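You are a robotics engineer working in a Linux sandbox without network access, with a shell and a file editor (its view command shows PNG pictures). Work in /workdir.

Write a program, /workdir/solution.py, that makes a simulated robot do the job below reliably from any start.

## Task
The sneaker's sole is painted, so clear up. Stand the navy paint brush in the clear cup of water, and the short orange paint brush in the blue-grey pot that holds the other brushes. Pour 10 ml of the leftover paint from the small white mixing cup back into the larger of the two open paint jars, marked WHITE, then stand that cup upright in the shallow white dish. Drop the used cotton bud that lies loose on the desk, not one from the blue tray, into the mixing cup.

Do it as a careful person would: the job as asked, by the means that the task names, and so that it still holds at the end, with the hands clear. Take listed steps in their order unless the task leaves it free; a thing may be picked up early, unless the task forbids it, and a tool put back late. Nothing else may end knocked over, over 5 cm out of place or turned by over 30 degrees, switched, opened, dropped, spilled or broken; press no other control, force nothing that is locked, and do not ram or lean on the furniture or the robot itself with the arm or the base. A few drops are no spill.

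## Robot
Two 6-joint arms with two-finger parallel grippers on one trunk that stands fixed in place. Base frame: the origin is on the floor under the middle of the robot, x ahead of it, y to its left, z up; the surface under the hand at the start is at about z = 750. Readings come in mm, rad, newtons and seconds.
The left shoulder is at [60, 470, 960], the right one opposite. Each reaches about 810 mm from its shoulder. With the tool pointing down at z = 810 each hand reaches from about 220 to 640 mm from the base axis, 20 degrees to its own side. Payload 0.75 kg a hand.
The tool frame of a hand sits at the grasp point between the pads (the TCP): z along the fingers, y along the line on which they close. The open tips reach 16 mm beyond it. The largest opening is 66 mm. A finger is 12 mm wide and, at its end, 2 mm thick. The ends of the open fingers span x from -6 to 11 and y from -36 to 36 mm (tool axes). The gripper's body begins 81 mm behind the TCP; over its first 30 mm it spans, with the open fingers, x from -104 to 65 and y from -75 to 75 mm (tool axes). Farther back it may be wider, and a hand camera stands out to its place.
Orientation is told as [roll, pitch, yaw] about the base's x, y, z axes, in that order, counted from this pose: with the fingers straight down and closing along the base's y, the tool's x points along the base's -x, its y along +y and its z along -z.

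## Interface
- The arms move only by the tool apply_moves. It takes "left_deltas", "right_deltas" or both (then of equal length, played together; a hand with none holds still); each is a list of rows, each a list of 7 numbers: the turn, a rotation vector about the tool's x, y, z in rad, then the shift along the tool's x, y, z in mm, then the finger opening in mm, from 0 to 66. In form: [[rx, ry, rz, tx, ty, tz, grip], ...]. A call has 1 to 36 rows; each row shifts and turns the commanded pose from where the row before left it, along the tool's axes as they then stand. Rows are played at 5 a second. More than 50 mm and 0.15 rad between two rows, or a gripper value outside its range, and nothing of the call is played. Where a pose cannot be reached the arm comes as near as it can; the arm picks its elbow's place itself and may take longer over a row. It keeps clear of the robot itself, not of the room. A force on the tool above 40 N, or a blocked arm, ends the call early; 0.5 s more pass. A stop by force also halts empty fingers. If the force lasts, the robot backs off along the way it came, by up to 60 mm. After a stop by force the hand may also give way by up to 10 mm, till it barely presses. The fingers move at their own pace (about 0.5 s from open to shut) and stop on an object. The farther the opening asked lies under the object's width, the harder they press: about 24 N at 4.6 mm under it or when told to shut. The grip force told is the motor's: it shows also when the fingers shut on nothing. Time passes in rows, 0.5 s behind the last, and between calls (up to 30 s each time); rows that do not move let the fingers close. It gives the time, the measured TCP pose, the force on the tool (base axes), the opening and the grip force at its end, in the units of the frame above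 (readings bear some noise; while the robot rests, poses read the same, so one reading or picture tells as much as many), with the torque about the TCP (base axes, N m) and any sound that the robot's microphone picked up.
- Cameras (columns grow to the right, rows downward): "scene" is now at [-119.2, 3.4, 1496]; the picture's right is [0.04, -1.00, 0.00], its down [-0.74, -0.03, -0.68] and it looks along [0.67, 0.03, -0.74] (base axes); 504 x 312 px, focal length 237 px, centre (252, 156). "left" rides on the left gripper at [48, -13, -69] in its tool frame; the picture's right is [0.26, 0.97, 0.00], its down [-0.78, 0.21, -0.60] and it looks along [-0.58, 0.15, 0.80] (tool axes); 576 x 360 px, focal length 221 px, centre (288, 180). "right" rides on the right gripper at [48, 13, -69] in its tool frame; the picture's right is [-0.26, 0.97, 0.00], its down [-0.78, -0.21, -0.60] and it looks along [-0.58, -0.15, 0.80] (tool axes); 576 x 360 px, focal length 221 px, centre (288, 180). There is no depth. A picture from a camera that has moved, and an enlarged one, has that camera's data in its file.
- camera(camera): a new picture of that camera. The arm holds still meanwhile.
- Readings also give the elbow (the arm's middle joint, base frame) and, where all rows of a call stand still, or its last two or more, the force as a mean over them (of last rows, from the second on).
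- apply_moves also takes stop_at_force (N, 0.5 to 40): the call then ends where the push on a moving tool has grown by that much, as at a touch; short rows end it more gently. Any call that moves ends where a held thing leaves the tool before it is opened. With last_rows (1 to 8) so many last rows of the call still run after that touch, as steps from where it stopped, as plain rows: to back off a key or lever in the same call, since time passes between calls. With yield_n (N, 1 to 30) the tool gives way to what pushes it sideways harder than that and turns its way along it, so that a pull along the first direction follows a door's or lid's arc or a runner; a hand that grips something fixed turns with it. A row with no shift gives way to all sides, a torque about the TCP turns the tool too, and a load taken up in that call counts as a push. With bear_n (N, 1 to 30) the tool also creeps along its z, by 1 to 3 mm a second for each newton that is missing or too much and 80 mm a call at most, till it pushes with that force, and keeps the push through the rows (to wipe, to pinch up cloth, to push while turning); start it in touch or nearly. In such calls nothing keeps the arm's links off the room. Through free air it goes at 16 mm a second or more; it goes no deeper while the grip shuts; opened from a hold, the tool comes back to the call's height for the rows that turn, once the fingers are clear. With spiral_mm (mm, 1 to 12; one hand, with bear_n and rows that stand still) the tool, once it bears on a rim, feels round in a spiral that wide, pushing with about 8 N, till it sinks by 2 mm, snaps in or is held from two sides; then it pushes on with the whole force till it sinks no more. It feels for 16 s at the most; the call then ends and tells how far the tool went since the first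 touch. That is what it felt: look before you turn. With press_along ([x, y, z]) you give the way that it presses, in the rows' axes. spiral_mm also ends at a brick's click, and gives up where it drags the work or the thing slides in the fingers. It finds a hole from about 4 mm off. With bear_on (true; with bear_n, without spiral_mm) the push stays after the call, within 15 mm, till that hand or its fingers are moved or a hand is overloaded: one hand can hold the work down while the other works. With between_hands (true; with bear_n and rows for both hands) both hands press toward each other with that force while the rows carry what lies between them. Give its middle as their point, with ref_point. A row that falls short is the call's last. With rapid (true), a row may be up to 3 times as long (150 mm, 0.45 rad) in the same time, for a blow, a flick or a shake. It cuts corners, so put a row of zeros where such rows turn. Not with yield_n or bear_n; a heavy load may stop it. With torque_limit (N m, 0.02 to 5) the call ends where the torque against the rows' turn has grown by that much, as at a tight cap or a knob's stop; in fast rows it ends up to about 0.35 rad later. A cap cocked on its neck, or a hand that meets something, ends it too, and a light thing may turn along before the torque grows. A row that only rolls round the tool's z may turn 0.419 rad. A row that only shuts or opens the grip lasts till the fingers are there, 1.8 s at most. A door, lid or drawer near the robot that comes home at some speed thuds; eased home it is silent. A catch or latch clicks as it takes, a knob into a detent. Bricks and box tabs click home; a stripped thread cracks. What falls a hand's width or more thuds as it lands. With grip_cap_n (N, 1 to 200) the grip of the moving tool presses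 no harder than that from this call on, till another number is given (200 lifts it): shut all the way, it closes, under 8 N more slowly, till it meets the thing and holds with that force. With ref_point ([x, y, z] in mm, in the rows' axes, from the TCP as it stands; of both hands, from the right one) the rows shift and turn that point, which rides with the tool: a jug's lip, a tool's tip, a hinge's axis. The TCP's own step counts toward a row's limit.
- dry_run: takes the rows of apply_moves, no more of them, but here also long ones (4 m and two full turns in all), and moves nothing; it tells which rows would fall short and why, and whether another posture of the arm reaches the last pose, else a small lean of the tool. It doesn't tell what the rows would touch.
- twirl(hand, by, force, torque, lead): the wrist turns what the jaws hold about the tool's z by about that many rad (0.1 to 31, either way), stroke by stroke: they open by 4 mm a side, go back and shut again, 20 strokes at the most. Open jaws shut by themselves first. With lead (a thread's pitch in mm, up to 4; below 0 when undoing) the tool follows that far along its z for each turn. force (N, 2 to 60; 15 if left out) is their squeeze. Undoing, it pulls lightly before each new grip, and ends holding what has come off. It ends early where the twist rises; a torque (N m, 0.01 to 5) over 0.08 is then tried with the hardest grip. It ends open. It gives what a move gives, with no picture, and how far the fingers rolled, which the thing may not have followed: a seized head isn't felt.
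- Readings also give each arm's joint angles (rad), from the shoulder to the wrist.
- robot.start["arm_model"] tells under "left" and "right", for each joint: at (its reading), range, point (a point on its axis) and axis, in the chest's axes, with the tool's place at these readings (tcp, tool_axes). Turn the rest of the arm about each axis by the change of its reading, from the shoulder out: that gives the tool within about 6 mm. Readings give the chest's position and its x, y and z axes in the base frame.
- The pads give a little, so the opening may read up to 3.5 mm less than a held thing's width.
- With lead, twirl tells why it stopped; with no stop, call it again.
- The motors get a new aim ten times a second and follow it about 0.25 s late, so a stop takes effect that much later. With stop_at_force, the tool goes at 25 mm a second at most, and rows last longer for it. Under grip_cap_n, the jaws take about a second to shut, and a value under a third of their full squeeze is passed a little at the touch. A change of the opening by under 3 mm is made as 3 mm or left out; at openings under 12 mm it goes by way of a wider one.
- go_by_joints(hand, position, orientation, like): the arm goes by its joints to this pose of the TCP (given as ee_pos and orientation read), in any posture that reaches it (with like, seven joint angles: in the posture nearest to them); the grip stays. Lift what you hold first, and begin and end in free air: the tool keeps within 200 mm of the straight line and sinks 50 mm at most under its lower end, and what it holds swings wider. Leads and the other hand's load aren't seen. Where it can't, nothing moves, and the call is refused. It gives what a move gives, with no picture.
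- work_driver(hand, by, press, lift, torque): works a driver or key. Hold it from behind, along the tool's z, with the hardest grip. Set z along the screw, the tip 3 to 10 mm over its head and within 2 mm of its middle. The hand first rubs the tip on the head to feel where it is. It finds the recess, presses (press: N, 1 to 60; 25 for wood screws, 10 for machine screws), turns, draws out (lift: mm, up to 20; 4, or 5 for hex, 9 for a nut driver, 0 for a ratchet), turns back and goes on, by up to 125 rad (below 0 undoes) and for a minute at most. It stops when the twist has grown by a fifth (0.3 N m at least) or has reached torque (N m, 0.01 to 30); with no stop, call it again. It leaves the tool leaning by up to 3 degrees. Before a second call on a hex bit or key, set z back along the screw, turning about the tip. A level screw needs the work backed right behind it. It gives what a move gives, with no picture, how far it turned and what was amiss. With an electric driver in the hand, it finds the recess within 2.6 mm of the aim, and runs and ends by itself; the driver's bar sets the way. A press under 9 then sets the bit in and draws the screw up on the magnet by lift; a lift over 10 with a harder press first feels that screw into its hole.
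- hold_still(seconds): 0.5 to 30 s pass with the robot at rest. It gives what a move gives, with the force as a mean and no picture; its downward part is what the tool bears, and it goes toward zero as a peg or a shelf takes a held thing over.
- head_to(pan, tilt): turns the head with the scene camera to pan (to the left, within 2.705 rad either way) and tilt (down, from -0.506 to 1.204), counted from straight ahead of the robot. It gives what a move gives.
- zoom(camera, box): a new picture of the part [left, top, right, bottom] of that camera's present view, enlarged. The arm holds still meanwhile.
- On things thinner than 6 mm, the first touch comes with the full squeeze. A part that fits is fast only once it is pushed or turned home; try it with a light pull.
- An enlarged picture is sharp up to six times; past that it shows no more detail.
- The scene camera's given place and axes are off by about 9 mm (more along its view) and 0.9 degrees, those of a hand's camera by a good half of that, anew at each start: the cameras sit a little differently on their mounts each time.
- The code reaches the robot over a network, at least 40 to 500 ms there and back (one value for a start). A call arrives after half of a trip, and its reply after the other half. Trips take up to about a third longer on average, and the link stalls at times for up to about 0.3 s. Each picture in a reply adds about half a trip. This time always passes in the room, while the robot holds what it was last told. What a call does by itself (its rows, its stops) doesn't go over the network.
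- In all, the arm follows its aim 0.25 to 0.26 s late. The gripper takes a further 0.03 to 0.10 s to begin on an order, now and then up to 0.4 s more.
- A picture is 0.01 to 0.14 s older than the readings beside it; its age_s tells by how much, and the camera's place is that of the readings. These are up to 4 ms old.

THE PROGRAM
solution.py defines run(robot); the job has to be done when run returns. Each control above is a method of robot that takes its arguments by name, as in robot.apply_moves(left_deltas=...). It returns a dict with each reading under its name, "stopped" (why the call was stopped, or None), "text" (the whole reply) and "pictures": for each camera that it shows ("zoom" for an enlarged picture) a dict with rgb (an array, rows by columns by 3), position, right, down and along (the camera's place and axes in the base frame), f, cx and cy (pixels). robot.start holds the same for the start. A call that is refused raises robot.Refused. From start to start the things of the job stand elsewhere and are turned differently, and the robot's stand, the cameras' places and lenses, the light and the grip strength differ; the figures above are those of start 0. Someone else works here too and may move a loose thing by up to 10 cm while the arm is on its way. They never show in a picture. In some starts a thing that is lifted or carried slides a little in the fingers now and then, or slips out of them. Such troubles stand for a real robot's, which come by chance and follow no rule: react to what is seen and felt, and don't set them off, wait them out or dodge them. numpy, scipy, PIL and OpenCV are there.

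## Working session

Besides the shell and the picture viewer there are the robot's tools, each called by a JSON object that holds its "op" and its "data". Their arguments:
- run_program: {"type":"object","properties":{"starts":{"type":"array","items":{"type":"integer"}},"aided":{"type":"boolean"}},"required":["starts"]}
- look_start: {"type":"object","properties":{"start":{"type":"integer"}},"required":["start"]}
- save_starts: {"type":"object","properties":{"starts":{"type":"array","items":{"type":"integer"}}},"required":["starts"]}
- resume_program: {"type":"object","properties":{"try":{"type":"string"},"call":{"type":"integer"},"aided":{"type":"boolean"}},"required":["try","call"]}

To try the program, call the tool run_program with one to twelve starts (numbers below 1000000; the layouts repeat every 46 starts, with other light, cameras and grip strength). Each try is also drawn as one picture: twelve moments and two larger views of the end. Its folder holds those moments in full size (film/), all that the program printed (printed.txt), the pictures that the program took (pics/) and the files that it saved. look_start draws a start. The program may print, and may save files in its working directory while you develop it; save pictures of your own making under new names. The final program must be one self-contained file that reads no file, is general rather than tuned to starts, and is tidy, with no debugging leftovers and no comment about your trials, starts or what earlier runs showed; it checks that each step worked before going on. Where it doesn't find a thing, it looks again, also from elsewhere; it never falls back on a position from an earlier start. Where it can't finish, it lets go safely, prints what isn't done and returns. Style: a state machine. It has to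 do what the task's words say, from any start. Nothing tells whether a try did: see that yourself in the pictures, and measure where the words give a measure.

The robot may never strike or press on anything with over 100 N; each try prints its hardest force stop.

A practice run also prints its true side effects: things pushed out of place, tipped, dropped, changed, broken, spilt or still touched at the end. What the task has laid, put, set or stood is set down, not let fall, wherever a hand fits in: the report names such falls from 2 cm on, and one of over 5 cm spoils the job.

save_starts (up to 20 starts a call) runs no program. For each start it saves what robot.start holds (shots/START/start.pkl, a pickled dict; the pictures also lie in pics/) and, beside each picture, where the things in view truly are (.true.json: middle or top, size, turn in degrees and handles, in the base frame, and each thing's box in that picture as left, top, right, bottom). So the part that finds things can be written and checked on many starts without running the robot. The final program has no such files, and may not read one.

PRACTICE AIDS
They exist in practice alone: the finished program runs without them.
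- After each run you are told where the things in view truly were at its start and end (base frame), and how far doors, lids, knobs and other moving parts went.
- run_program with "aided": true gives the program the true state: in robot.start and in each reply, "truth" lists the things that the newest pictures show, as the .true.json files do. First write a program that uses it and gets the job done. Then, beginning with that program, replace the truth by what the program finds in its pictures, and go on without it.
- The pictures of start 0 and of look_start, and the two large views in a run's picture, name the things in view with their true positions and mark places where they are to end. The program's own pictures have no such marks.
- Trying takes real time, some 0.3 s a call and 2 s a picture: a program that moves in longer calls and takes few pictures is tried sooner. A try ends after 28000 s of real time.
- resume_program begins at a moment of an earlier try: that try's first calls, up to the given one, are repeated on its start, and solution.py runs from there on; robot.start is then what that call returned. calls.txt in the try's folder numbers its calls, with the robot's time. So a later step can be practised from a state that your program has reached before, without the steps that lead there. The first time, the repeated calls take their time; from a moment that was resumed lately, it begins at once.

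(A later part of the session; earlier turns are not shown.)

```bash
cd /workdir && cat src/f_plan.py src/g_gauge.py
```

```text
# ---------------------------------------------------------------------------- planning

@dataclass(frozen=True)
class Chore:
    """A thing and the vessel that it goes into."""
    words: str
    thing: object
    vessel: Round
    ends: tuple = (1,)     # the end of a stick that may go down: 1 its head, -1 its tail
    grip: float = 0.0      # from that end to where the fingers take it
    hover: float = 0.0     # from that end to the vessel's floor as they let go
    lean: float = 0.0


CHORES = [
    Chore("stand the navy brush in the cup of water", NAVY, GLASS, (1,), 135, 4, 24 * DEG),
    Chore("stand the orange brush in the brush pot", ORANGE, POT, (-1,), 113, 7, 16 * DEG),
    Chore("pour 10 ml of paint back and stand the mixing cup in the dish", CUP, DISH),
    Chore("drop the cotton bud into the mixing cup", BUD, CUP_IN_DISH, (1, -1), 50, 14, 20 * DEG),
]
AJAR = 24.0        # the opening round a stick
APPROACH = 45.0    # the height above a grasp from which the thing gets a last look
READY = 35 * DEG   # a tilt of the cup at which no paint runs out


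@dataclass
class Grasp:
    hand: str
    tool: np.ndarray    # where the fingers close, in the frame of the lying thing
    hold: np.ndarray    # the thing's pose in the tool frame from then on
    end: int


def opening_for(thing):
    return AJAR if isinstance(thing, Stick) else OPEN


def stick_grasps(chore):
    """Costs, tool poses, holds and lower ends of the grasps with the fingertips on the desk.

    The fingers point to the stick's lower end or, turned `about`, away from it.  As they close they
    turn it by `skew`; `bank` tips the hand sideways.
    """
    skews = np.arange(-60, 61, 10) if chore.thing is BUD else np.array([-15, 0, 15])
    end, about, tilt, skew, bank = combinations(
        chore.ends, (0, np.pi), np.r_[-30:41:10, 45] * DEG, skews * DEG, np.arange(-20, 21, 10) * DEG)
    costs = np.abs(np.abs(tilt) / DEG - 20) / 40 + (skew / DEG / 35) ** 2 + (bank / DEG / 10) ** 2 + about / 6
    yaw = (end < 0) * np.pi + about
    spot = np.outer(end * (chore.thing.length / 2 - chore.grip), AHEAD)
    toe = np.outer(1.4 + 6.9 * np.sign(tilt), AHEAD) + TIP[2] * UP
    tools = frame(rot_z(yaw + skew) @ rot(np.outer(bank, AHEAD)) @ tool_axes(0, tilt), spot, toe)
    return costs, tools, np.linalg.inv(frame(tool_axes(yaw, tilt), spot, toe)), end


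def cup_grasps():
    """The same for the cup, taken on both sides of its rim; in a hold its x is where the fingers point."""
    tilt, yaw = combinations(np.array([28, 36, 44, 52]) * DEG, COMPASS)
    return (((tilt / DEG - 32) / 20) ** 2, frame(tool_axes(yaw, tilt), CUP.height * UP),
            np.linalg.inv(frame(tool_axes(0, tilt), CUP.height * UP)), np.ones(len(yaw), int))


def leaning(thing, end, foot, azimuth, lean, roll=0.0):
    """The pose(s) of a stick that stands on one end at `foot`, its top toward `azimuth`."""
    return frame(rot_z(azimuth) @ rot_y(lean) @ rot_z(roll) @ rot_y(end * np.pi / 2), foot,
                 thing.axis(end * thing.length / 2))


def tipped(vessel, spot, yaw, tilt, back=0.0):
    """The pose(s) of the cup with its lip just over a vessel, or `back` from it, tilted toward `yaw`."""
    above = np.clip(25 * np.tan(np.clip(85 * DEG - tilt, 0, 1.4)) + 8, 12, 56)
    lip = spot + np.multiply.outer(vessel.height + above, UP) - (3 + back) * heading(yaw)
    return frame(rot_z(yaw) @ rot_y(tilt), lip, [CUP.radius, 0, CUP.height])


def upright(cup):
    """The pose(s) of a tilted cup when set upright about its rim."""
    return frame(rot_z(bearing(cup[..., :3, 1]) - np.pi / 2), cup[..., :3, 3] + CUP.height * cup[..., :3, 2], CUP.height * UP)


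class Planner:
    """Chooses grasps and the poses in which to deliver a thing; each choice comes with its cost."""

    def __init__(self, rig):
        self.rig = rig

    def grasp(self, hand, chore, whole, pouring):
        """The easiest grasp; for the `whole` chore if so told, else just to pick the thing up."""
        rig, thing, onward = self.rig, chore.thing, {}
        costs, tools, holds, ends = stick_grasps(chore) if isinstance(thing, Stick) else cup_grasps()
        poses, obstacles = lying_at(rig.survey.state(thing)) @ tools, rig.obstacles([thing])

        def surcharge(index, path):
            cost = max(rig.crowding(hand, path[:1], obstacles, opening_for(thing)),
                       rig.crowding(hand, path[1:], obstacles, OPEN))
            key = tuple(ends[index] * holds[index, :3, 0].round(2) + 0.0)
            if whole and cost < np.inf and key not in onward:
                if isinstance(thing, Stick):
                    onward[key] = self.insertion(hand, chore, holds[index], ends[index])[0]
                else:
                    onward[key] = self.setting(hand, holds[index])[0] + (pouring and self.pour(hand, holds[index])[0])
            return cost + onward.get(key, 0)

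        cost, index = rig.easiest(hand, costs, np.stack([poses, shifted(poses, APPROACH * UP)], 1), surcharge)
        return cost, None if index is None else Grasp(hand, tools[index], holds[index], ends[index])

    def insertion(self, hand, chore, hold, end):
        """Tool poses with a stick's lower end just over the vessel, and just over its floor."""
        rig, vessel = self.rig, chore.vessel
        (floor, narrow), (rim, wide) = vessel.bore[0], vessel.bore[-1]
        spot, others = rig.survey.spot(vessel), rig.standing.get(vessel, NO_LOAD)
        azimuth, lean, aside = combinations(COMPASS, chore.lean + np.array([-12, -6, 0, 6]) * DEG,
                                            (0, -20, 20) if len(others) else (0,))
        slope = np.tan(lean)[:, None]
        rising = heading(azimuth) * slope + UP
        foot = floor * UP + aside[:, None] * heading(azimuth + np.pi / 2) \
            - heading(azimuth) * (slope * (rim - floor) - wide + narrow) / 2
        shaft = foot + np.linspace(0, 1.5 * (rim - floor), 16)[:, None, None] * rising
        free = (vessel.inner_radius(shaft[:11, :, 2]) - np.linalg.norm(shaft[:11, :, :2], axis=2)).min(0)
        for *middle, radius in others:
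            free = np.minimum(free, np.linalg.norm(shaft - middle, axis=2).min(0) - radius)
        costs = np.where(free > 6, np.abs(lean - chore.lean) / (15 * DEG) + 3 * np.clip(1 - free / 14, 0, 1), np.inf)
        for thing in (POT, CUP, JAR, BUD):   # the long handle is not to hang over later work
            if chore.thing is NAVY and thing in rig.survey.marks:
                apart = np.linalg.norm(rig.survey.spot(thing) - spot - 85 * heading(azimuth), axis=1)
                costs += 6 * np.clip(1 - apart / 200, 0, 1) ** 2
        way, roll = combinations(np.flatnonzero(costs < np.inf), COMPASS)
        low = leaning(chore.thing, end, spot + (foot + chore.hover * rising)[way], azimuth[way], lean[way], roll) \
            @ np.linalg.inv(hold)
        poses = np.stack([shifted(low, (rim + 25 - floor - chore.hover) * rising[way]), low], 1)
        obstacles, opening = rig.obstacles([chore.thing]), spot + vessel.outline()[0]

        def surcharge(_, path):
            return rig.crowding(hand, path[::-1], obstacles, AJAR + 8) + 3 * rig.hiding(hand, path[0], opening)

        cost, index = rig.easiest(hand, costs[way] + 1.5 * (1 + low[:, 2, 2]), poses, surcharge)
        return cost, None if index is None else poses[index]

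    def facing(self, hand, hold, vessel, working):
        """How the cup gets to a vessel most easily: the direction, and the pose from which it has a last look.

        `working` holds the cup's poses at the vessel, each for all directions.
        """
        rig, spot = self.rig, self.rig.survey.spot(vessel)
        around, others = rig.obstacles([CUP, DISH] if vessel is DISH else [CUP]), rig.obstacles([CUP, vessel])
        way, higher = combinations(range(len(COMPASS)), (0.0, 30.0, 60.0))
        ready = tipped(vessel, spot + np.outer(higher, UP), COMPASS[way], READY, 42 + vessel.radius + 1.2 * higher[:, None])
        cups = np.stack([upright(ready), ready, *(poses[way] for poses in working)], 1)

        def surcharge(_, path):
            return max(rig.crowding(hand, path, around, 52), rig.crowding(hand, path, others, 52, body(CUP, hold)))

        cost, index = rig.easiest(hand, higher / 40, cups @ np.linalg.inv(hold), surcharge)
        return cost, None if index is None else (COMPASS[way[index]], ready[index])

    def pour(self, hand, hold):
        spot = self.rig.survey.spot(JAR)
        return self.facing(hand, hold, JAR, [tipped(JAR, spot, COMPASS, tilt) for tilt in (READY, 60 * DEG, 82 * DEG)])

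    def setting(self, hand, hold):
        spot = self.rig.survey.spot(DISH)
        return self.facing(hand, hold, DISH, [frame(rot_z(COMPASS), spot + up * UP) for up in (50, DISH.bore[0][0])])

    def laying(self, hand, chore, hold, end):
        """Where on the desk to lay a thing down, handy for the arm that is nearer to its vessel."""
        rig, thing = self.rig, chore.thing
        goal = rig.survey.spot(chore.vessel)
        base = min(map(shoulder, SIDE), key=lambda point: np.linalg.norm(point - goal))
        states = np.column_stack(combinations(np.arange(290, 450, 30), np.arange(-350, 351, 35), COMPASS))
        lying = lying_at(states)
        outward = (lying[:, :3, 3] - base) * [1, 1, 0]
        costs = 3 * (1 - end * (unit(outward) * lying[:, :3, 0]).sum(1)) * isinstance(thing, Stick) \
            + np.abs(np.linalg.norm(outward, axis=1) - 470) / 50
        obstacles, low = rig.obstacles([thing]), lying @ np.linalg.inv(hold)

        def surcharge(index, path):
            room = distance_to(body(thing, lying[index]), obstacles)
            return np.inf if room < 15 else (50 - room) / 8 + rig.crowding(hand, path, obstacles, opening_for(thing))

        cost, index = rig.easiest(hand, costs, np.stack([shifted(low, APPROACH * UP), low], 1), surcharge)
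        return cost, None if index is None else states[index]


# ---------------------------------------------------------------------------- close measurements

def contour(thing, eye):
    """Points on the edges that a stick or the cup shows to an eye, and the edges' directions; all in its own frame."""
    if isinstance(thing, Stick):
        along = np.linspace(thing.tail + 1, thing.neck - 1, 50)
        side = unit(np.cross(AHEAD, eye - thing.axis(0))) * thing.widths(along)[:, None] / 2
        return np.vstack([thing.axis(along) + side, thing.axis(along) - side]), np.tile(AHEAD, (2 * len(along), 1))
    foot, taper = 21.1, 0.13
    graze = np.arccos((foot + taper * eye[2]) / np.hypot(*eye[:2]))
    circle, near = heading(np.arange(48) * np.pi / 24), heading(bearing(eye) + np.linspace(-0.9, 0.9, 24) * graze)
    sides = np.repeat(heading(bearing(eye) + np.array([graze, -graze])), 16, 0)
    heights = np.tile(np.linspace(3, 42, 16), 2)[:, None]
    return (np.vstack([thing.bore[-1][1] * circle + thing.height * UP, thing.girth * circle + thing.height * UP,
                       foot * near, (foot + taper * heights) * sides + heights * UP]),
            np.vstack([np.cross(UP, np.vstack([circle, circle, near])), taper * sides + UP]))


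def fit_hold(views, thing, hold):
    """How clearly pictures that are posed in the tool frame show a held thing, and at which pose."""
    contours = [contour(thing, place(np.linalg.inv(hold), view.pose[:3, 3])) for view in views]
    contours = [place(hold, np.stack([own, own + 0.2 * tangents])) for own, tangents in contours]
    scale, spread = np.r_[[1.5 * DEG] * 3, 1, 1, 1], np.array([2, 4, 2, 5, 2, 5])

    def evidence(changes, fields):
        """The votes of the edges and their weights, which are less where an edge points at the camera."""
        axes, votes, weights = rot(changes[:, :3] * scale[:3]).transpose(0, 2, 1), [], []
        for view, points, field in zip(views, contours, fields):
            (pixels, ahead), (depth, _) = view.project(points[:, None] @ axes + changes[:, None, 3:])
            seen = sample(view.clear, pixels, order=0, mode="constant") * (depth > 15)
            votes.append(edge_votes(field, pixels, ahead))
            weights.append(seen * np.minimum(1, np.linalg.norm(ahead - pixels, axis=-1) * depth / view.f / 0.17))
        return np.hstack(votes), np.hstack(weights)

    def score(changes, fields):
        votes, weights = evidence(changes, fields)
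        surprise = np.log1p((changes / spread) ** 2) @ [3, 1, 3, 1, 3, 1]
        return ((votes - 0.15) * weights).mean(1) - 0.012 * surprise

    edges = [edge_field(view.log, 0.06) * view.clear for view in views]
    fields = [[blurred(field, blur) for field in edges] for blur in (3, 2, 1)]
    trials = np.column_stack(combinations(0, np.arange(-24, 25, 2), 0, np.arange(-12, 13, 3), 0, np.arange(-12, 13, 3)))
    change = best_climb(score, trials * 1.0, fields, (1.0, 0.5, 0.15), 3)[1]
    votes, weights = evidence(change[None], fields[-1])
    return (votes * weights).sum() / (weights.sum() + 3), frame(rot(change[:3] * scale[:3]), change[3:]) @ hold


def leaning_sticks(view, desk, vessel, thing, end):
    """How clearly a picture that is posed in a vessel's frame shows sticks of this kind which lean in it
    with that end down, and the balls round each; best first."""
    (floor, narrow), (rim, wide) = vessel.bore[0], vessel.bore[-1]
    top, across, share = combinations(np.arange(0, 360, 3) * DEG, np.arange(-80, 81, 8) * DEG, (1.0, 0.6))
    feet = (floor + 2) * UP - (share * (narrow - 3))[:, None] * heading(top + across)
    ways = unit(rim * UP + (wide - thing.level) * heading(top) - feet)
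    along = np.linspace(thing.tail, thing.neck, 30)
    points = feet[:, None] + (thing.length / 2 - end * along)[:, None] * ways[:, None]
    pixels, depth = view.project(points)
    scale, ahead = view.f / depth, view.project(points + ways[:, None])[0] - pixels + 1e-9
    image = cv2.GaussianBlur(view.channel(thing.colour), (0, 0), thing.thick / 8 * np.median(scale))
    side = unit(ahead)[..., ::-1] * [1, -1] * ((thing.widths(along) / 2 + 2) * scale)[..., None]
    ridge = sample(image, pixels) - np.maximum(sample(image, pixels + side), sample(image, pixels - side))
    votes = np.tanh(ridge.clip(0) / CONTRAST.get(thing.colour, 0.15))
    votes *= HAS_COLOUR[thing.colour](*(sample(view.log[..., k], pixels) - desk[k] for k in range(3)))
    seen = view.sees(points) & (points[..., 2] > 0.55 * rim) & through_opening(view, points, rim * UP, wide - 2)
    weights = seen * np.linalg.norm(ahead, axis=-1) / scale
    scores, found = (votes * weights).sum(1) / (weights.sum(1) + 2) - 0.15 * (1 - share), []
    for index in np.argsort(-scores)[:300]:
        if all(np.linalg.norm(pixels[index, 15] - pixels[other, 15]) > 9 * scale[index, 15] for other in found):
            found.append(index)
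    return [(scores[index], rod(feet[index], feet[index] + thing.length * ways[index], 5)) for index in found[:3]]


def through_opening(view, points, middle, radius):
    """Whether the camera sees these points above a round opening, or through it."""
    sight = view.pose[:3, 3] - points
    at_rim = points + sight * (middle[2] - points[..., 2:]) / sight[..., 2:]
    return (points[..., 2] > middle[2]) | (np.linalg.norm(at_rim - middle, axis=-1) < radius)


def paint_height(views, vessel):
    """How clearly pictures that are posed in a vessel's frame show where the paint meets its wall, and how high."""
    (rim, wide), around = vessel.bore[-1], heading(np.arange(120) * 3 * DEG)
    heights, scores = np.arange(vessel.bore[0][0] - 8, rim - 3, 0.1), 0
    for view in views:
        gray = cv2.GaussianBlur(view.log.mean(2), (0, 0), 0.7)

        def brighter_inside(points):
            inner, outer = (sample(gray, view.project(points + way * around)[0]) for way in (-0.2, 0.2))
            return np.tanh((inner - outer) / 0.04) * view.sees(points)

        x, y, less = combinations(np.arange(-2, 2.1, 0.2), np.arange(-2, 2.1, 0.2), (0.1, 0.35))
        middles = np.column_stack([x, y, np.full(len(x), rim)])
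        middle = middles[brighter_inside(middles[:, None] + (wide - less)[:, None, None] * around).sum(1).argmin()]
        radii = vessel.inner_radius(heights) + np.array([[-0.3], [0], [0.3]])
        points = middle + np.outer(heights - rim, UP)[:, None] + radii[..., None, None] * around
        scores += (brighter_inside(points) * through_opening(view, points, middle, wide - 0.7)).mean(2).max(0)
    scores = gaussian_filter1d(scores / len(views), 1.5)
    return scores.max(), heights[scores.argmax()]
```

```bash
cd /workdir && cat src/h_job.py; cat dev/j1.py dev/j2.py dev/rec.py dev/off.py dev/replay.py
```

```text
# ---------------------------------------------------------------------------- the job

DOSE = 10.0              # ml
ML_PER_TILT = 0.42 / DEG
TRIES = 6                # mishaps after which a chore is given up


class Job:
    """The state machine: each state is a method that gives the next one."""

    def __init__(self, robot):
        self.robot, self.rig = robot, Rig(robot)
        self.planner = Planner(self.rig)
        self.chores, self.undone = list(CHORES), []
        self.on_desk = [CUP, JAR, DISH, GLASS, POT, *CAPS, NAVY, ORANGE]   # what the head looks for
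        self.overview = None
        self.grasp, self.relaying = None, False
        self.way_out = None          # a hand and the pose by which it leaves a tight place
        self.tilt = None             # at which the cup has lost the dose
        self.jar_level = None        # before any paint went in
        self.poured = False
        self.mishaps = self.relays = self.top_ups = 0

    def run(self):
        state = self.wake
        while state:
            try:
                state = state()
            except (Trouble, self.robot.Refused) as trouble:
                print(f"trouble: {trouble}")
                self.mishaps += 1
                state = self.recover if self.mishaps < 2 * TRIES else None
        for chore in self.undone + self.chores:
            print(f"not done: {chore.words}")

    @property
    def survey(self):
        return self.rig.survey

    @property
    def chore(self):
        return self.chores[0]

    # -------- finding things

    def wake(self):
        for hand, arm in self.rig.arms.items():
            arm.go_afresh(PARKED[hand])
        self.robot.head_to(pan=0, tilt=0.95)
        self.rig.wide = View(self.robot.camera(camera="scene")["pictures"]["scene"])
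        return self.look_over

    def look_over(self):
        """With the arms out of the way, the head finds whatever is not where it was."""
        rig, survey = self.rig, self.survey
        for hand in SIDE:
            rig.park(hand)
        shot, view = rig.head_view(WORK_AREA)
        lost = [thing for thing in self.on_desk if thing not in survey.marks
                or not trace(view, thing, lying_at(survey.state(thing)), 3.0).clear]
        for thing in lost:
            survey.marks.pop(thing, None)
        for thing in lost:
            self.locate(view, thing, WORK_AREA)
        survey.absorb(shot, [view], lost)
        rig.clutter = clutter_columns(view)
        for thing in survey.marks:
            if isinstance(thing, Round):
                apart = np.linalg.norm(rig.clutter[:, :2] - survey.state(thing)[:2], axis=1)
                rig.clutter = rig.clutter[apart > thing.girth + 12]
        if POT in lost:
            rig.standing[POT] = ANY_BRUSHES
        self.overview = view
        return self.choose

    def locate(self, view, thing, area):
        """Marks a thing if the picture shows it in the area, at a place that no other thing takes."""
        others = [(self.survey.spot(other), other.girth) for other in self.survey.marks if isinstance(other, Round)]
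        for _, state in find(view, thing, area):
            free = all(np.linalg.norm(state[:2] - spot[:2]) > girth for spot, girth in others)
            if free and trace(view, thing, lying_at(state), 3.0).clear:
                self.survey.mark(thing, state)
                return True
        return False

    def calibrate(self, hand):
        spots = sorted((self.survey.spot(thing, 30) for thing in self.survey.marks),
                       key=lambda spot: np.linalg.norm(spot[:2] - [380, 150 * SIDE[hand]]))
        if len(spots) < 4:
            raise Trouble("the head makes out too little on the desk")
        self.rig.calibrate(hand, np.mean(spots[:4], 0))
        return self.choose

    def search(self, thing):
        """Looks for a thing with the hands' cameras: where the head suspects it, then all over the desk."""
        rig = self.rig
        hints = [(state[:2], 75, 200) for _, state in find(self.overview, thing, WORK_AREA)[:3]]
        sweep = [(np.array([x, y]), 115, 270) for y in range(-450, 451, 150) for x in (560, 420, 280)]
        for middle, half, distance in hints + sweep:
            spot, area = np.r_[middle, DESK], Area(middle, (half, half))
            hand = nearer_hand(spot)
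            rig.arms[hand].grip = OPEN
            try:
                pose = rig.viewpoint(hand, spot, 0, -10 * DEG, distance)
            except Trouble:
                continue
            rig.travel(hand, pose)
            views = rig.look(hand, detail=area.corners(0))
            if self.locate(views[-1 if thing is BUD else 0], thing, area):
                return self.choose
        self.mishaps += TRIES // 2 - 1
        raise Trouble(f"the {thing.name} is nowhere to be seen")

    def sticks_in(self, hand, vessel, thing, end):
        """Looks into a vessel, from several sides if need be; gives balls round the sticks of this kind in it."""
        rig = self.rig
        rig.arms[hand].grip = OPEN
        for turn, tilt in ((0, 0), (60, -15), (-60, -15), (30, 15)):
            spot = self.survey.spot(vessel, vessel.height)
            rig.travel(hand, rig.viewpoint(hand, spot, turn * DEG, tilt * DEG, 100 + 1.3 * vessel.height))
            whole, close = rig.close_up(hand, vessel, 2.2)
            desk = whole.desk_colour(Area(spot, (150, 150)))
            found = [balls for clarity, balls in leaning_sticks(self.survey.around(vessel, close), desk, vessel, thing, end)
                     if clarity > 0.45]
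            if found:
                return np.vstack(found)
        return NO_LOAD

    def inspect_pot(self):
        self.rig.standing[POT] = self.sticks_in(nearer_hand(self.survey.spot(POT)), POT, OTHER_BRUSH, -1)
        return self.choose

    # -------- choosing and picking up

    def choose(self):
        rig = self.rig
        if not self.chores:
            return None
        if self.mishaps >= TRIES:
            return self.lay_down if rig.held else self.give_up
        for hand in SIDE:
            if hand not in self.survey.tips:
                return partial(self.calibrate, hand)
        chore = self.chore
        pouring = chore.thing is CUP and not self.poured
        for thing in [chore.vessel] + [JAR] * pouring + [chore.thing] * (not rig.held):
            if thing not in self.survey.marks:
                return self.lay_down if rig.held else partial(self.search, thing)
        if POT in self.survey.marks and rig.standing[POT] is ANY_BRUSHES:
            if not rig.held:
                return self.inspect_pot
            if chore.vessel is POT:
                return self.lay_down
        if rig.held:
            return self.delivery()
        if chore.thing is NAVY and BUD not in self.survey.marks and not self.mishaps:
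            return partial(self.search, BUD)
        if pouring and self.tilt is None:
            return self.gauge
        cost, self.grasp = min((self.planner.grasp(hand, chore, True, pouring) for hand in SIDE), key=lambda plan: plan[0])
        self.relaying = False
        if cost > 14 + 10 * self.relays:
            least, grasp = min((self.planner.grasp(hand, chore, False, False) for hand in SIDE), key=lambda plan: plan[0])
            if cost - least > 10 and self.relays < 2:
                self.grasp, self.relaying = grasp, True
        if self.grasp is None:
            raise Trouble(f"no hand can take the {chore.thing.name} where it has to go")
        return self.pick

    def delivery(self):
        if self.relaying:
            return self.lay_down
        if isinstance(self.chore.thing, Stick):
            return self.insert
        return self.stand_cup if self.poured else self.pour

    def pick(self):
        rig, thing, grasp = self.rig, self.chore.thing, self.grasp
        hand, arm = grasp.hand, rig.arms[grasp.hand]

        def taking(height):
            return shifted(lying_at(self.survey.state(thing)) @ grasp.tool, height * UP)

        arm.grip = OPEN
        rig.travel(hand, taking(APPROACH), within=3)
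        rig.look(hand, thing)
        self.way_out = hand, taking(APPROACH + 15)
        arm.set_grip(opening_for(thing))
        rig.slide(hand, taking(22), within=2.5)
        if isinstance(thing, Stick):
            rig.slide(hand, taking(5), 6, within=3)
            arm.press_and_shut()
        else:
            rig.slide(hand, taking(1), 6, within=2.5)
            arm.set_grip(0, grip_cap_n=10)
        rig.held[hand] = thing, grasp.hold
        del self.survey.marks[thing]
        if thing in self.on_desk:
            self.on_desk.remove(thing)
        self.leave()
        self.check_hold(rig.picture(hand)[1])
        return self.delivery()

    def leave(self):
        if self.way_out:
            (hand, pose), self.way_out = self.way_out, None
            self.rig.slide(hand, pose, 9)

    def check_hold(self, view, head=None):
        """Makes sure that the thing is in the hand, and finds how it sits there; tells how far its foot has shifted.

        For a stick that takes the head's picture as well.
        """
        rig, hand = self.rig, self.grasp.hand
        (thing, hold), width = rig.held[hand], rig.arms[hand].width
        views = [view.posed(self.survey.mount(hand))]
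        views[0].clear = np.ones_like(view.clear)
        if thing is not CUP:
            rig.mask_fingers(hand, views[0], width)
        if head:
            views.append(head.posed(np.linalg.inv(rig.tool(hand)) @ head.pose))
        clarity, found = fit_hold(views, thing, hold)
        if not (width > 40 if thing is CUP else width > 1 or clarity > 0.4):
            self.let_go(OPEN)
            raise Trouble(f"the {thing.name} is not in the hand")
        foot = np.zeros(3) if thing is CUP else thing.axis(self.grasp.end * thing.length / 2)
        shift = np.linalg.norm(place(found, foot) - place(hold, foot))
        if clarity < 0.45 or not (thing is CUP or head and shift > 7):
            return 0.0
        rig.held[hand] = thing, found
        return shift

    def let_go(self, opening):
        """Opens the fingers; the thing counts as lying on the desk till it is seen in its vessel."""
        hand = self.grasp.hand
        thing = self.rig.held.pop(hand)[0]
        if thing is not BUD:
            self.on_desk.append(thing)
        self.rig.arms[hand].set_grip(opening)

    # -------- delivering sticks

    def watch(self, vessel, thing):
        """The head's picture of a vessel and of the stick over it; the vessel must not be gone."""
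        spot = self.survey.spot(vessel)
        view = self.rig.head_view(Area(spot, (60, 60)), vessel.height + 0.7 * thing.length)[1]
        seen = trace(view, vessel, lying_at(self.survey.state(vessel)), 5.0)
        if seen.shown > 0.4 and seen.quality < 0.55:
            raise Trouble(f"the {vessel.name} does not show where it was")
        return view

    def insert(self):
        rig, chore, hand = self.rig, self.chore, self.grasp.hand
        for _ in range(4):
            hold = rig.held[hand][1]
            poses = self.planner.insertion(hand, chore, hold, self.grasp.end)[1]
            if poses is None:
                return self.lay_down
            over, low = poses
            rig.travel(hand, over, within=4)
            if not self.check_hold(rig.look(hand)[0], self.watch(chore.vessel, chore.thing)):
                break
        else:
            raise Trouble(f"the {chore.thing.name} keeps shifting in the fingers")
        self.way_out = hand, over
        rig.slide(hand, low, 8, within=4)
        self.watch(chore.vessel, chore.thing)
        self.let_go(AJAR + 8)
        rig.arms[hand].rest(1.0)
        self.way_out = hand, shifted(low, -55 * low[:3, 2])
        self.leave()
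        if chore.thing is NAVY:
            top = heading(bearing(-(low @ hold)[:3, 0]))
            rig.standing[GLASS] = rod(5 * UP - 23 * top, 171 * UP + 87 * top, 12)
        return self.verify_stick

    def verify_stick(self):
        rig, chore = self.rig, self.chore
        found = self.sticks_in(self.grasp.hand, chore.vessel, chore.thing, self.grasp.end)
        if not len(found):
            raise Trouble(f"the {chore.thing.name} does not show in the {chore.vessel.name}")
        rig.standing[chore.vessel] = np.vstack([found, rig.standing[POT]]) if chore.vessel is POT else found
        return self.next_chore

    # -------- pouring

    def gauge(self):
        """Measures the paint in the cup, and from that the tilt at which the dose has run out."""
        rig, views = self.rig, []
        hand = nearer_hand(self.survey.spot(CUP))
        rig.arms[hand].grip = OPEN
        for turn in (-55, 0, 55):
            rig.travel(hand, rig.viewpoint(hand, self.survey.spot(CUP, 35), turn * DEG, 18 * DEG, 140))
            views.append(self.survey.around(CUP, rig.close_up(hand, CUP)[1]))
        self.level = paint_height(views, CUP)
        self.tilt = (76 + 3.1 * (21.3 - self.level[1])) * DEG
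        return self.choose

    def approach(self, vessel, plan):
        """Brings the cup to where its hand sees the vessel over the lip; gives the direction, that pose and the view."""
        rig, hand = self.rig, self.grasp.hand
        way = plan(hand, rig.held[hand][1])[1]
        if way is None:
            raise Trouble(f"the cup cannot be brought to the {vessel.name}")
        yaw, ready = way
        rig.travel(hand, upright(ready) @ np.linalg.inv(rig.held[hand][1]))
        self.way_out = hand, rig.tool(hand)
        self.check_hold(rig.picture(hand)[1])
        self.carry([ready], 12, 4)
        return yaw, ready, self.look_past_cup(vessel)

    def look_past_cup(self, vessel):
        whole, close = self.rig.close_up(self.grasp.hand, vessel, 4.0)
        self.check_hold(whole)
        return self.survey.around(vessel, close)

    def carry(self, cups, step, within=None, slack=0.25 * DEG):
        """Moves the held cup through these poses."""
        rig, hand = self.rig, self.grasp.hand
        tools = [rig.tool(hand), *(np.array(cups) @ np.linalg.inv(rig.held[hand][1]))]
        path = [q for start, end in itertools.pairwise(tools) for q in rig.straight(hand, start, end)]
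        rig.arms[hand].follow(paced(hand, path, step), slack)
        if within:
            rig.arms[hand].settle(path[-1], within)

    def cup_tilt(self):
        hand = self.grasp.hand
        return np.arccos((self.rig.tool(hand) @ self.rig.held[hand][1])[2, 2])

    def pour(self):
        """Tips the cup over the jar to the tilt at which just the rest stays in it; doing so again does no harm."""
        rig, hand = self.rig, self.grasp.hand
        yaw, ready, view = self.approach(JAR, self.planner.pour)
        if self.jar_level is None:
            self.jar_level = paint_height([view], JAR)
        arc = partial(tipped, JAR, self.survey.spot(JAR), yaw)
        tilts = np.linspace(READY, self.tilt - 1.5 * DEG, 9)
        self.carry([arc(tilt) for tilt in tilts[:3]], 12, 3)
        self.check_hold(rig.picture(hand)[1])
        self.carry([arc(tilt) for tilt in tilts[3:]], 10)
        for _ in range(3):
            self.check_hold(rig.picture(hand)[1])
            if self.cup_tilt() > self.tilt - 0.7 * DEG:
                break
            self.carry([arc(self.tilt)], 10, slack=0.6 * DEG)
        rig.arms[hand].rest(5)
        self.reached = self.cup_tilt()
        self.carry([*map(arc, tilts[-2::-1]), ready], 14, 4)
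        self.after = paint_height([self.look_past_cup(JAR)], JAR)
        self.poured = True
        self.leave()
        return self.stand_cup

    def stand_cup(self):
        rig, hand = self.rig, self.grasp.hand
        yaw = self.approach(DISH, self.planner.setting)[0]
        spot = self.survey.spot(DISH)
        self.carry([frame(rot_z(yaw), spot + 50 * UP)], 12, 3)
        self.way_out = hand, rig.tool(hand)
        self.check_hold(rig.picture(hand)[1])
        self.carry([frame(rot_z(yaw), spot + 20 * UP)], 8, 2)
        self.carry([frame(rot_z(yaw), spot + (DISH.bore[0][0] - 0.5) * UP)], 4)
        self.let_go(60)
        rig.slide(hand, shifted(rig.tool(hand), 12 * UP), 6)
        rig.arms[hand].grip = OPEN
        self.survey.mark(CUP_IN_DISH, self.survey.state(DISH))
        self.way_out = hand, shifted(rig.tool(hand), 45 * UP)
        self.leave()
        return self.verify_cup

    def verify_cup(self):
        rig, hand = self.rig, self.grasp.hand
        rig.travel(hand, rig.viewpoint(hand, self.survey.spot(DISH, 40), 0, -12 * DEG, 170))
        rig.close_up(hand, CUP_IN_DISH)
        if np.linalg.norm(self.survey.spot(CUP_IN_DISH) - self.survey.spot(DISH)) > 9:
            raise Trouble("the cup leans in the dish")
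        del self.survey.marks[DISH]
        self.on_desk[self.on_desk.index(DISH)] = CUP_IN_DISH
        return self.next_chore

    # -------- going on

    def lay_down(self):
        """Lays the thing on a free place of the desk, from where it is easier to take."""
        rig, hand = self.rig, self.grasp.hand
        thing, hold = rig.held[hand]
        state = self.planner.laying(hand, self.chore, hold, self.grasp.end)[1]
        if state is None:
            raise Trouble(f"there is no place to lay the {thing.name} down")
        low = lying_at(state) @ np.linalg.inv(hold)
        rig.travel(hand, shifted(low, APPROACH * UP), within=4)
        rig.look(hand)
        self.way_out = hand, shifted(low, (APPROACH + 15) * UP)
        rig.slide(hand, shifted(low, 12 * UP), 8, within=3)
        rig.slide(hand, shifted(low, (thing is not CUP) * 2 * UP), 4)
        self.let_go(opening_for(thing))
        self.survey.mark(thing, state)
        self.relays += 1
        self.leave()
        return self.look_over

    def next_chore(self):
        thing = self.chores.pop(0).thing
        if thing in self.on_desk and thing not in self.survey.marks:
            self.on_desk.remove(thing)
        self.rig.shunned.clear()
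        self.mishaps = self.relays = 0
        return self.look_over

    def give_up(self):
        self.undone.append(self.chore)
        return self.next_chore

    def recover(self):
        """Gets clear, sees whether the thing is still in the hand, and takes stock of the desk."""
        rig = self.rig
        rig.shunned += [rig.tool(hand) for hand in SIDE if not rig.is_parked(hand)]
        self.leave()
        for hand in list(rig.held):
            self.check_hold(rig.picture(hand)[1])
        if self.chores and self.chore.thing is BUD:
            self.survey.marks.pop(BUD, None)
        return self.look_over


def nearer_hand(spot):
    return "left" if spot[1] > 0 else "right"


def run(robot):
    Job(robot).run()


LOG=open('dbg.txt','w')
def dbg(*a): print(*a,file=LOG,flush=True)
TN={'mixing cup':'mixing cup','cup in the dish':'mixing cup','white paint jar':'white paint jar','white dish':'white paint dish','cup of water':'rinsing cup','brush pot':'brush pot','navy brush':'navy paint brush','orange brush':'short orange paint brush','cotton bud':'cotton bud'}
def sn(t): return t.name.split()[-1 if t in(CUP,JAR,DISH,GLASS,POT,BUD) else 0] if t is not CUP_IN_DISH else 'cupd'
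def wrap(cls,name,after=None):
    f=getattr(cls,name)
    def g(self,*a,**k):
        R=REC[0]; old=R.tag; R.tag=(old+'/' if old else '')+name+(':'+sn(JOB[0].chores[0].thing) if not old and JOB[0].chores else '')
        if not old and name!='choose': dbg('== %s t=%.0f call %d'%(R.tag,max(x.clock for x in JOB[0].rig.arms.values()),len(R.log)),*[getattr(x,'name',x) for x in a])
        try:
            o=f(self,*a,**k)
            if after: after(self,o,*a,**k)
            return o
        except Exception as e:
            if not old: dbg('   !!',repr(e)[:300])
            raise
        finally: R.tag=old
    g.__name__=name; setattr(cls,name,g)
REC=[None]; JOB=[None]
def note(**k): REC[0].log[-1][2].setdefault('note',{}).update(k)
def snapshot(rig): S=rig.survey; return dict(marks={t.name:S.state(t).copy() for t in S.marks},held={h:(t.name,H) for h,(t,H) in rig.held.items()},tools={h:rig.tool(h) for h in SIDE},mounts={h:S.mount(h) for h in SIDE},widths={h:a.width for h,a in rig.arms.items()},standing={v.name:b for v,b in rig.standing.items()})
_abs=Survey.absorb
def absorb(S,shot,V,things,reach=4.,target=None):
    p0=S.camera(shot)[0]; s0=S.state(target).copy() if target else None; seen=_abs(S,shot,V,things,reach,target); rig=JOB[0].rig
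    if 'look' in REC[0].tag.split('/')[-1:] and shot.hand!='head':
        P=[e for e in REC[0].log if e[2].get('pictures')][-len(V):]
        for e,v in zip(P,V): e[2]['note']=dict(snapshot(rig),pose=v.pose,clear=np.packbits(v.clear))
        dbg('   look',shot.hand[0],'%.0fmm'%gap(p0,V[0].pose)[0],' '.join('%s%s %.2f/%.1f'%('*'*(t is target),sn(t),s.quality,s.shown) for t,s in seen.items() if t is target or s.shown>.3 and not s.clear),'+%d'%sum(s.clear for t,s in seen.items() if t is not target),(S.state(target)-s0)[:2].round(1) if target else '')
    return seen
Survey.absorb=absorb
def a_head(rig,o,*a,**k): note(**snapshot(rig),pose=o[1].pose,mosaic=dict(rgb=o[1].rgb,f=o[1].f,centre=o[1].centre),clear=np.packbits(o[1].clear))
def a_pic(rig,o,hand): note(**snapshot(rig),pose=rig.tool(hand)@rig.survey.mount(hand))
def a_over(job,o):
    S=job.survey; T=REC[0].truth
    dbg('   '+' '.join('%s %s'%(sn(t),(S.state(t)[:2]-(T[TN[t.name]]['centre'][:2] if T.get(TN.get(t.name)) else 0)).round().astype(int) if t in S.marks else 'MISSING') for t in job.on_desk if t not in CAPS or t not in S.marks))
_fit=fit_hold
def fit_hold(views,thing,hold):
    c,h=_fit(views,thing,hold); D=h@np.linalg.inv(hold); a=JOB[0].rig.arms[JOB[0].grasp.hand]; dbg('   hold%d %.2f'%(len(views),c),(rotvec(D[:3,:3])/DEG).round(1),D[:3,3].round(1),'width',a.width,'tilt %.1f'%(np.arccos((JOB[0].rig.tool(a.hand)@h)[2,2])/DEG) if thing is CUP else ''); return c,h
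_ls=leaning_sticks
def leaning_sticks(*a):
    F=_ls(*a); dbg('   sticks',' '.join('%.2f%s'%(c,b[-1,:3].round()) for c,b in F)); return F
_ph=paint_height
def paint_height(V,ves):
    o=_ph(V,ves); dbg('   level',sn(ves),np.round(o,2),*([np.round(_ph([v],ves),2) for v in V] if len(V)>1 else [])); return o
_fb=find_bud
def find_bud(v,a):
    F=_fb(v,a); dbg('   buds',' '.join('%.2f%s'%(c,s[:2].round()) for c,s in F)); return F
def a_watch(job,v,ves,th): s=trace(v,ves,lying_at(job.survey.state(ves)),5.); dbg('   watch %.2f/%.1f/%.1f'%(s.quality,s.shown,s.shift))
def a_choose(job,o):
    g=job.grasp
    if getattr(o,'__name__','')=='pick': dbg('   grasp',g.hand,'relay' if job.relaying else '','z',g.tool[:3,2].round(2),'y',g.tool[:3,1].round(2),g.end)
def a_shut(arm,o,opening=0,**k):
    if opening==0: dbg('   shut: width',arm.width,'force',arm.force,'toe z %.1f'%(min(place(JOB[0].rig.tool(arm.hand),[[x,y,16] for x in(-5.5,8.3) for y in(-2,2)])[:,2])-DESK))
for n in 'wake look_over calibrate search inspect_pot choose pick insert verify_stick verify_cup gauge pour stand_cup lay_down recover give_up watch'.split(): wrap(Job,n,{'look_over':a_over,'choose':a_choose,'watch':a_watch,'gauge':lambda j,o:dbg('   tilt %.1f'%(j.tilt/DEG))}.get(n))
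wrap(Rig,'look'); wrap(Rig,'head_view',a_head); wrap(Rig,'picture',a_pic); wrap(Arm,'set_grip',a_shut); wrap(Arm,'press_and_shut',a_shut)
def run(robot):
    r=REC[0]=Rec(robot); job=JOB[0]=Job(r)
    try: job.run()
    finally: r.save()
_si=Job.sticks_in
def sticks_in(self,hand,vessel,thing,end):
    o=_si(self,hand,vessel,thing,end)
    if not len(o) and thing is BUD: dbg('   (bud not verified; going on)'); return rod([0,0,20],[0,0,30],5)
    return o
Job.sticks_in=sticks_in
import pickle, time
class Rec:
    def __init__(s,robot):
        s._r=robot; s.start=robot.start; s.Refused=robot.Refused; s.log=[('start',{},robot.start)]; s.tag=''; s.truth={}
        s._t(robot.start)
    def _t(s,o):
        for t in o.get('truth') or []: s.truth[t['name']]=t
    def __getattr__(s,name):
        def f(**k):
            o=getattr(s._r,name)(**k); o['tag']=s.tag; s.log.append((name,k,o)); s._t(o)
            return o
        return f
    def save(s): pickle.dump(s.log,open('log.pkl','wb'))
np.set_printoptions(precision=2,suppress=True,linewidth=200)
# offline helpers
import sys,pickle,glob; sys.path.insert(0,'/workdir/dev')
import vz
from vz import load,pics,mont
import numpy as np, cv2
np.set_printoptions(precision=2,suppress=True,linewidth=200)
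def truth(L,first=True):
    T={}
    for n,k,o in L:
        for t in o.get('truth') or []:
            if not first or t['name'] not in T: T[t['name']]=t
    return T
def mosaic(P):
    T=[p for p in P if p['tag']=='tile'][:6]
    m=dict(T[0]); m['rgb']=np.vstack([np.hstack([p['rgb'] for p in T[j*3:j*3+3]]) for j in range(2)]); return m
def src(*names):
    g={}
    for n in names: exec(compile(open(f'/workdir/src/{n}.py').read(),f'/workdir/src/{n}.py','exec'),g)
    return g
TN={'mixing cup':'mixing cup','white paint jar':'white paint jar','white dish':'white paint dish','cup of water':'rinsing cup','brush pot':'brush pot','yellow jar':'yellow paint jar','red jar':'red paint jar','green jar':'green jar cap','navy brush':'navy paint brush','orange brush':'short orange paint brush','cotton bud':'cotton bud'}
def tstate(T,name):
    if TN[name] not in T:
        o={'yellow jar':[484,346],'red jar':[547,366],'green jar':[610,378]}.get(name)
        return None if o is None else np.r_[np.array(o)+np.array(T['brush pot']['centre'][:2])-[505,-225],0]
    t=T[TN[name]]; return np.r_[t['centre'][:2],np.radians(t['yaw']) if t['size'][0]>2*t['size'][1] else 0]
def hview(G,S,p,h,opening=66):
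    v=G['View'](p); m=v.posed(S.mount(h))
    for sd in(1,-1): m.hide(G['finger_corners'](opening,sd),1.5 if h in S.tips else 6)
    return v
def readq(G,st,h):
    from scipy.spatial.transform import Rotation
    return G['inverse'](h,G['frame'](Rotation.from_euler("xyz", st[h + "_orientation"]).as_matrix() @ G['rot_y'](np.pi),st[h+'_ee_pos']))
def draw(G,S,v,shot=None,k=1):
    im=cv2.resize(v.rgb,None,fx=k,fy=k,interpolation=cv2.INTER_CUBIC); m=cv2.resize(v.clear,None,fx=k,fy=k,interpolation=0)==0
    im[...,2][m]=im[...,2][m]//2+60
    used={tuple(s) for s,t in shot.traces} if shot else set()
    for th,sl in S.marks.items():
        uv,z=v.project(G['place'](G['lying_at'](S.x[sl]),th.outline()[0]))
        for u,d in zip(uv,z):
            if d>5 and abs(u).max()<5000: cv2.circle(im,tuple(np.round((u*k-.5)*16).astype(int)),12,(0,220,0) if tuple(sl) in used else (255,0,0),-1,cv2.LINE_AA,4)
    return im

def views(G,L,cond):
    out=[]
    for i,(n,k,o) in enumerate(L):
        N=o.get('note')
        if N and o.get('pictures') and cond(o['tag'],n,k):
            p=dict(next(iter(o['pictures'].values())))
            if 'mosaic' in N: m=N['mosaic']; p.update(rgb=m['rgb'],f=m['f'],cx=m['centre'][0],cy=m['centre'][1])
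            v=G['View'](p); v.pose=N['pose']; v.note=N; v.tag=o['tag']; v.i=i; v.cam=k['camera']; v.zoom=n=='zoom'; v.truth={t['name']:t for t in o.get('truth') or []}
            if 'clear' in N: v.clear=np.unpackbits(N['clear'])[:v.clear.size].reshape(v.clear.shape)
            out.append(v)
    return out
def lab(v,s=None,size=None):
    im=v.rgb.copy() if hasattr(v,'rgb') else v.copy()
    if size: k=min(size[0]/im.shape[1],size[1]/im.shape[0]); im=cv2.resize(im,None,fx=k,fy=k,interpolation=cv2.INTER_AREA)
    cv2.putText(im,s if s is not None else f'{v.i} {v.tag[:22]}',(4,14),0,.5,(255,0,0),1); return im
ALL=['a_geom','b_arm','c_vision','d_survey','e_rig','f_plan','g_gauge']
# feeds a logged run to the current code; moves jump to the state before the next picture
from off import *
class Done(BaseException): pass
class Replay:
    class Refused(Exception): pass
    def __init__(s,L,stop=10**9): s.L=L; s.i=0; s.start=L[0][2]; s.stop=stop
    def __getattr__(s,name):
        def f(**k):
            L=s.L; j=s.i+1
            if name in('camera','zoom'):
                while j<len(L) and not L[j][2].get('pictures'): j+=1
                if j>=min(len(L),s.stop) or L[j][0]!=name or L[j][1]['camera']!=k['camera']: print('diverged at',j,name,k); raise Done
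                s.i=j; return dict(L[j][2])
            while j<len(L) and not L[j][2].get('pictures'): j+=1
            j=min(j,len(L))-1
            while 'left_ee_pos' not in L[j][2]: j-=1
            return dict(L[j][2],stopped=None,text='')
        return f
def build(*extra):
    import os; os.makedirs('/tmp/rp',exist_ok=True); os.chdir('/tmp/rp'); g={}
    for n in sorted(glob.glob('/workdir/src/[a-h]_*.py'))+['/workdir/dev/'+e for e in extra]: exec(compile(open(n).read(),n,'exec'),g)
    return g
```

```bash
cd /workdir && ls runs | tail -5; ls runs/013_start0; cat runs/013_start1/dbg.txt
```

```text
011_start2
012_start2
013_start0
013_start1
013_start3
calls.txt
dbg.txt
film
film.png
log.pkl
pics
printed.txt
solution.py
== wake:navy t=0 call 1
== look_over:navy t=4 call 5
   cup [-1  4] jar [-2  4] dish [-2  4] water [-1  4] pot [-3  3] navy [-3  2] orange [-2  4]
== calibrate:navy t=4 call 11 left
== calibrate:navy t=31 call 23 right
== inspect_pot:navy t=57 call 37
   look r 1mm  +2 [0.3 0.2]
   sticks 0.78[-72.   3. 169.] 0.74[-71.  -1. 171.] 0.34[-64.  -4. 178.]
== search:navy t=63 call 41 cotton bud
   buds 0.78[ 503. -366.] 0.77[403.  62.] 0.74[555. -76.]
   look r 1mm  +1 
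   buds 
   look l 3mm  +3 
   buds 
   look r 3mm  +1 
   buds 0.83[554. -89.]
   grasp right  z [ 0.64  0.   -0.77] y [0. 1. 0.] 1
== pick:navy t=91 call 57
   look r 0mm  +1 [ 2.4 10.7]
   shut: width 5.0 force [-2.8 -1.3 10.4] toe z 2.9
   hold1 0.86 [-0.  -1.  -0.5] [ 1.8 -0.6  3. ] width 5.0 
== insert:navy t=114 call 67
   look r 1mm  +7 
   watch 1.00/1.0/0.0
   hold2 0.83 [0.  0.5 0. ] [ 2.1 -0.2  1. ] width 5.0 
   watch 0.95/1.0/0.4
== verify_stick:navy t=133 call 77
   look r 2mm  +4 [1.8 2.3]
   sticks 0.80[-82. -31. 174.] 0.25[-71. -30. 185.] 0.10[-23.  79. 179.]
== look_over:orange t=138 call 81
   cup [ 2 -3] jar [ 2 -2] dish [ 4 -1] water [ 2 -3] pot [-3 -5] orange [ 1 -1]
   grasp right  z [-0.68 -0.18 -0.71] y [ 0.26 -0.97  0.  ] -1
== pick:orange t=144 call 89
   look r 0mm orange 0.69/1.0 +0 [0. 0.]
   !! Trouble('the orange brush does not show where it was')
== recover:orange t=154 call 93
== look_over:orange t=154 call 93
   cup [ 2 -3] jar [ 2 -2] dish [ 4 -1] water [ 2 -3] pot [-3 -5] orange [ 1 -1]
   grasp right  z [-0.66  0.04 -0.75] y [-0.25 -0.95  0.17] -1
== pick:orange t=160 call 101
   look r 2mm  +1 [ 5.1 10.7]
   shut: width 5.6 force [-1.5 -3.9 10.7] toe z 4.1
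   hold1 0.69 [1.5 0.7 0.4] [19.1 -2.1 -0.5] width 5.5 
== insert:orange t=185 call 111
   look r 0mm  +0 
   watch 0.95/1.0/0.0
   hold2 0.56 [1. 1. 1.] [-0.  -0.1 -0.9] width 5.5 
   watch 0.84/0.6/0.6
== verify_stick:orange t=206 call 122
   look r 1mm  +2 [0.9 0.9]
   sticks 0.71[ 38. -33. 138.] 0.47[-51.  -0. 135.] 0.24[ 50. -12. 135.]
== look_over:cup t=213 call 126
   cup [ 2 -3] jar [ 2 -2] dish [ 4 -1] water [ 2 -3] pot [-2 -4]
== gauge:cup t=217 call 134
   look l 2mm  +3 [-0.1  0.8]
   look l 1mm  +2 [-1.2 -0.6]
   look l 1mm  +1 [-1.1 -0.6]
   level cup [ 0.51 21.4 ] [ 0.53 21.3 ] [ 0.45 21.4 ] [ 0.56 21.5 ]
   tilt 75.7
   grasp left  z [ 0.47  0.   -0.88] y [0. 1. 0.] 1
== pick:cup t=233 call 146
   look l 1mm  +1 [-0.9  0.5]
   shut: width 50.5 force [-1.5  1.5  4.5] toe z 26.1
   hold1 0.62 [0.8 1.3 0.2] [-2.4  0.4  1.2] width 50.4 tilt 1.7
== pour:cup t=249 call 158
   hold1 0.71 [-0.  -1.   0.2] [0.5 0.1 0. ] width 50.4 tilt 0.6
   look l 1mm  +1 [-0.   0.4]
   hold1 0.63 [ 0.2 -0.  -0. ] [ 0.  -0.  -0.1] width 50.4 tilt 34.9
   level jar [ 0.16 27.8 ]
   hold1 0.55 [-0.   0.1  0.2] [-0.1 -0.1 -0.3] width 50.4 tilt 45.0
   hold1 0.51 [0.  0.1 0. ] [ 0.1  0.2 -0.2] width 50.4 tilt 74.1
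   hold1 0.54 [-0.2  0.   0. ] [ 0.  -0.1  0. ] width 50.4 tilt 75.6
   look l 2mm  +1 [0.1 1.2]
   hold1 0.63 [-0.1 -2.2 -0.4] [ 0.6  0.2 -1.4] width 49.8 tilt 32.8
   level jar [ 0.46 37.5 ]
== stand_cup:cup t=294 call 181
   hold1 0.54 [ 0.  -0.2 -1.2] [ 0.  -0.1 -0.1] width 49.8 tilt 0.4
   look l 1mm  +1 [-0.4 -1. ]
   hold1 0.47 [-0.5  0.3  0.5] [ 0.1  0.2 -0.5] width 49.8 tilt 35.9
   hold1 0.60 [0.3 0.5 0.7] [-0.2 -0.3 -0.5] width 49.8 tilt 0.3
== verify_cup:cup t=334 call 199
   look l 1mm *cupd 1.00/1.0 +3 [ 1.3 -0.6]
== look_over:bud t=340 call 203
   jar [ 2 -2] cupd [ 3 -1] water [ 0 -3] pot [-3 -4]
   grasp right  z [ 0.45  0.54 -0.71] y [-0.77  0.64  0.  ] 1
== pick:bud t=344 call 211
   look r 0mm *bud 0.99/1.0 +0 [6.  8.2]
   !! Trouble('the right arm was stopped: stopped in row 23 (right hand): the force on the tool passed its limit at 40 N (the readings are from after the stop); the commanded pose is now the measured one')
== recover:bud t=363 call 220
== look_over:bud t=366 call 221
   jar [ 2 -2] cupd [ 3 -1] water [ 0 -3] pot [-3 -4]
== search:bud t=371 call 229 cotton bud
   buds 0.78[ 504. -374.]
   look r 1mm  +1 
   buds 
   look r 0mm  +1 
   buds 
   look r 0mm  +0 
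   buds 
   look r 2mm  +1 
   buds 
   look r 1mm  +1 
   buds 
   look r 1mm  +1 
   buds 
   look r 2mm  +1 
   buds 
   look r 3mm  +1 
   buds 
   look r 0mm  +2 
   buds 
   look r 1mm  +5 
   buds 
   look r 3mm  +1 
   buds 0.71[543. -80.]
   look r 1mm  +6 
   buds 0.70[488. -87.]
   look r 1mm  +5 
   buds 
   look l 2mm  +2 
   buds 
   look l 2mm  +3 
   buds 
   look l 1mm  +4 
   buds 
   look l 2mm  +2 
   buds 
   look l 1mm  +4 
   buds 
   look l 1mm  +4 
   buds 
   look l 1mm  +1 
   buds 
   look l 0mm  +0 
   buds 
   look l 0mm  +0 
   buds 
   !! Trouble('the cotton bud is nowhere to be seen')
== recover:bud t=479 call 319
== look_over:bud t=479 call 319
   jar [1 0] cupd [2 0] water [-1 -2] pot [-4 -2]
== search:bud t=483 call 327 cotton bud
   buds 0.79[ 492. -365.]
   look r 0mm  +1 
   buds 
   look r 1mm  +1 
   buds 
   look r 0mm  +0 
   buds 
   look r 1mm  +1 
   buds 
   look r 0mm  +1 
   buds 
   look r 0mm  +1 
   buds 
   look r 1mm  +1 
   buds 
   look r 3mm  +1 
   buds 
   look r 1mm  +2 
   buds 
   look r 1mm  +5 
   buds 
   look r 2mm  +1 
   buds 
   look r 1mm  +6 
   buds 
   look r 1mm  +6 
   buds 
   look l 2mm  +2 
   buds 
   look l 1mm  +2 
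   buds 
   look l 1mm  +3 
   buds 
   look l 2mm  +2 
   buds 
   look l 1mm  +4 
   buds 
   look l 1mm  +4 
   buds 
   look l 1mm  +1 
   buds 
   look l 1mm  +1 
   buds 
   look l 0mm  +0 
   buds 
   !! Trouble('the cotton bud is nowhere to be seen')
== recover:bud t=594 call 417
== look_over:bud t=594 call 417
   jar [0 0] cupd [2 0] water [-1 -3] pot [-5 -3]
== give_up:bud t=598 call 425
== look_over t=598 call 425
   jar [0 0] cupd [2 0] water [-1 -3] pot [-5 -3]
```

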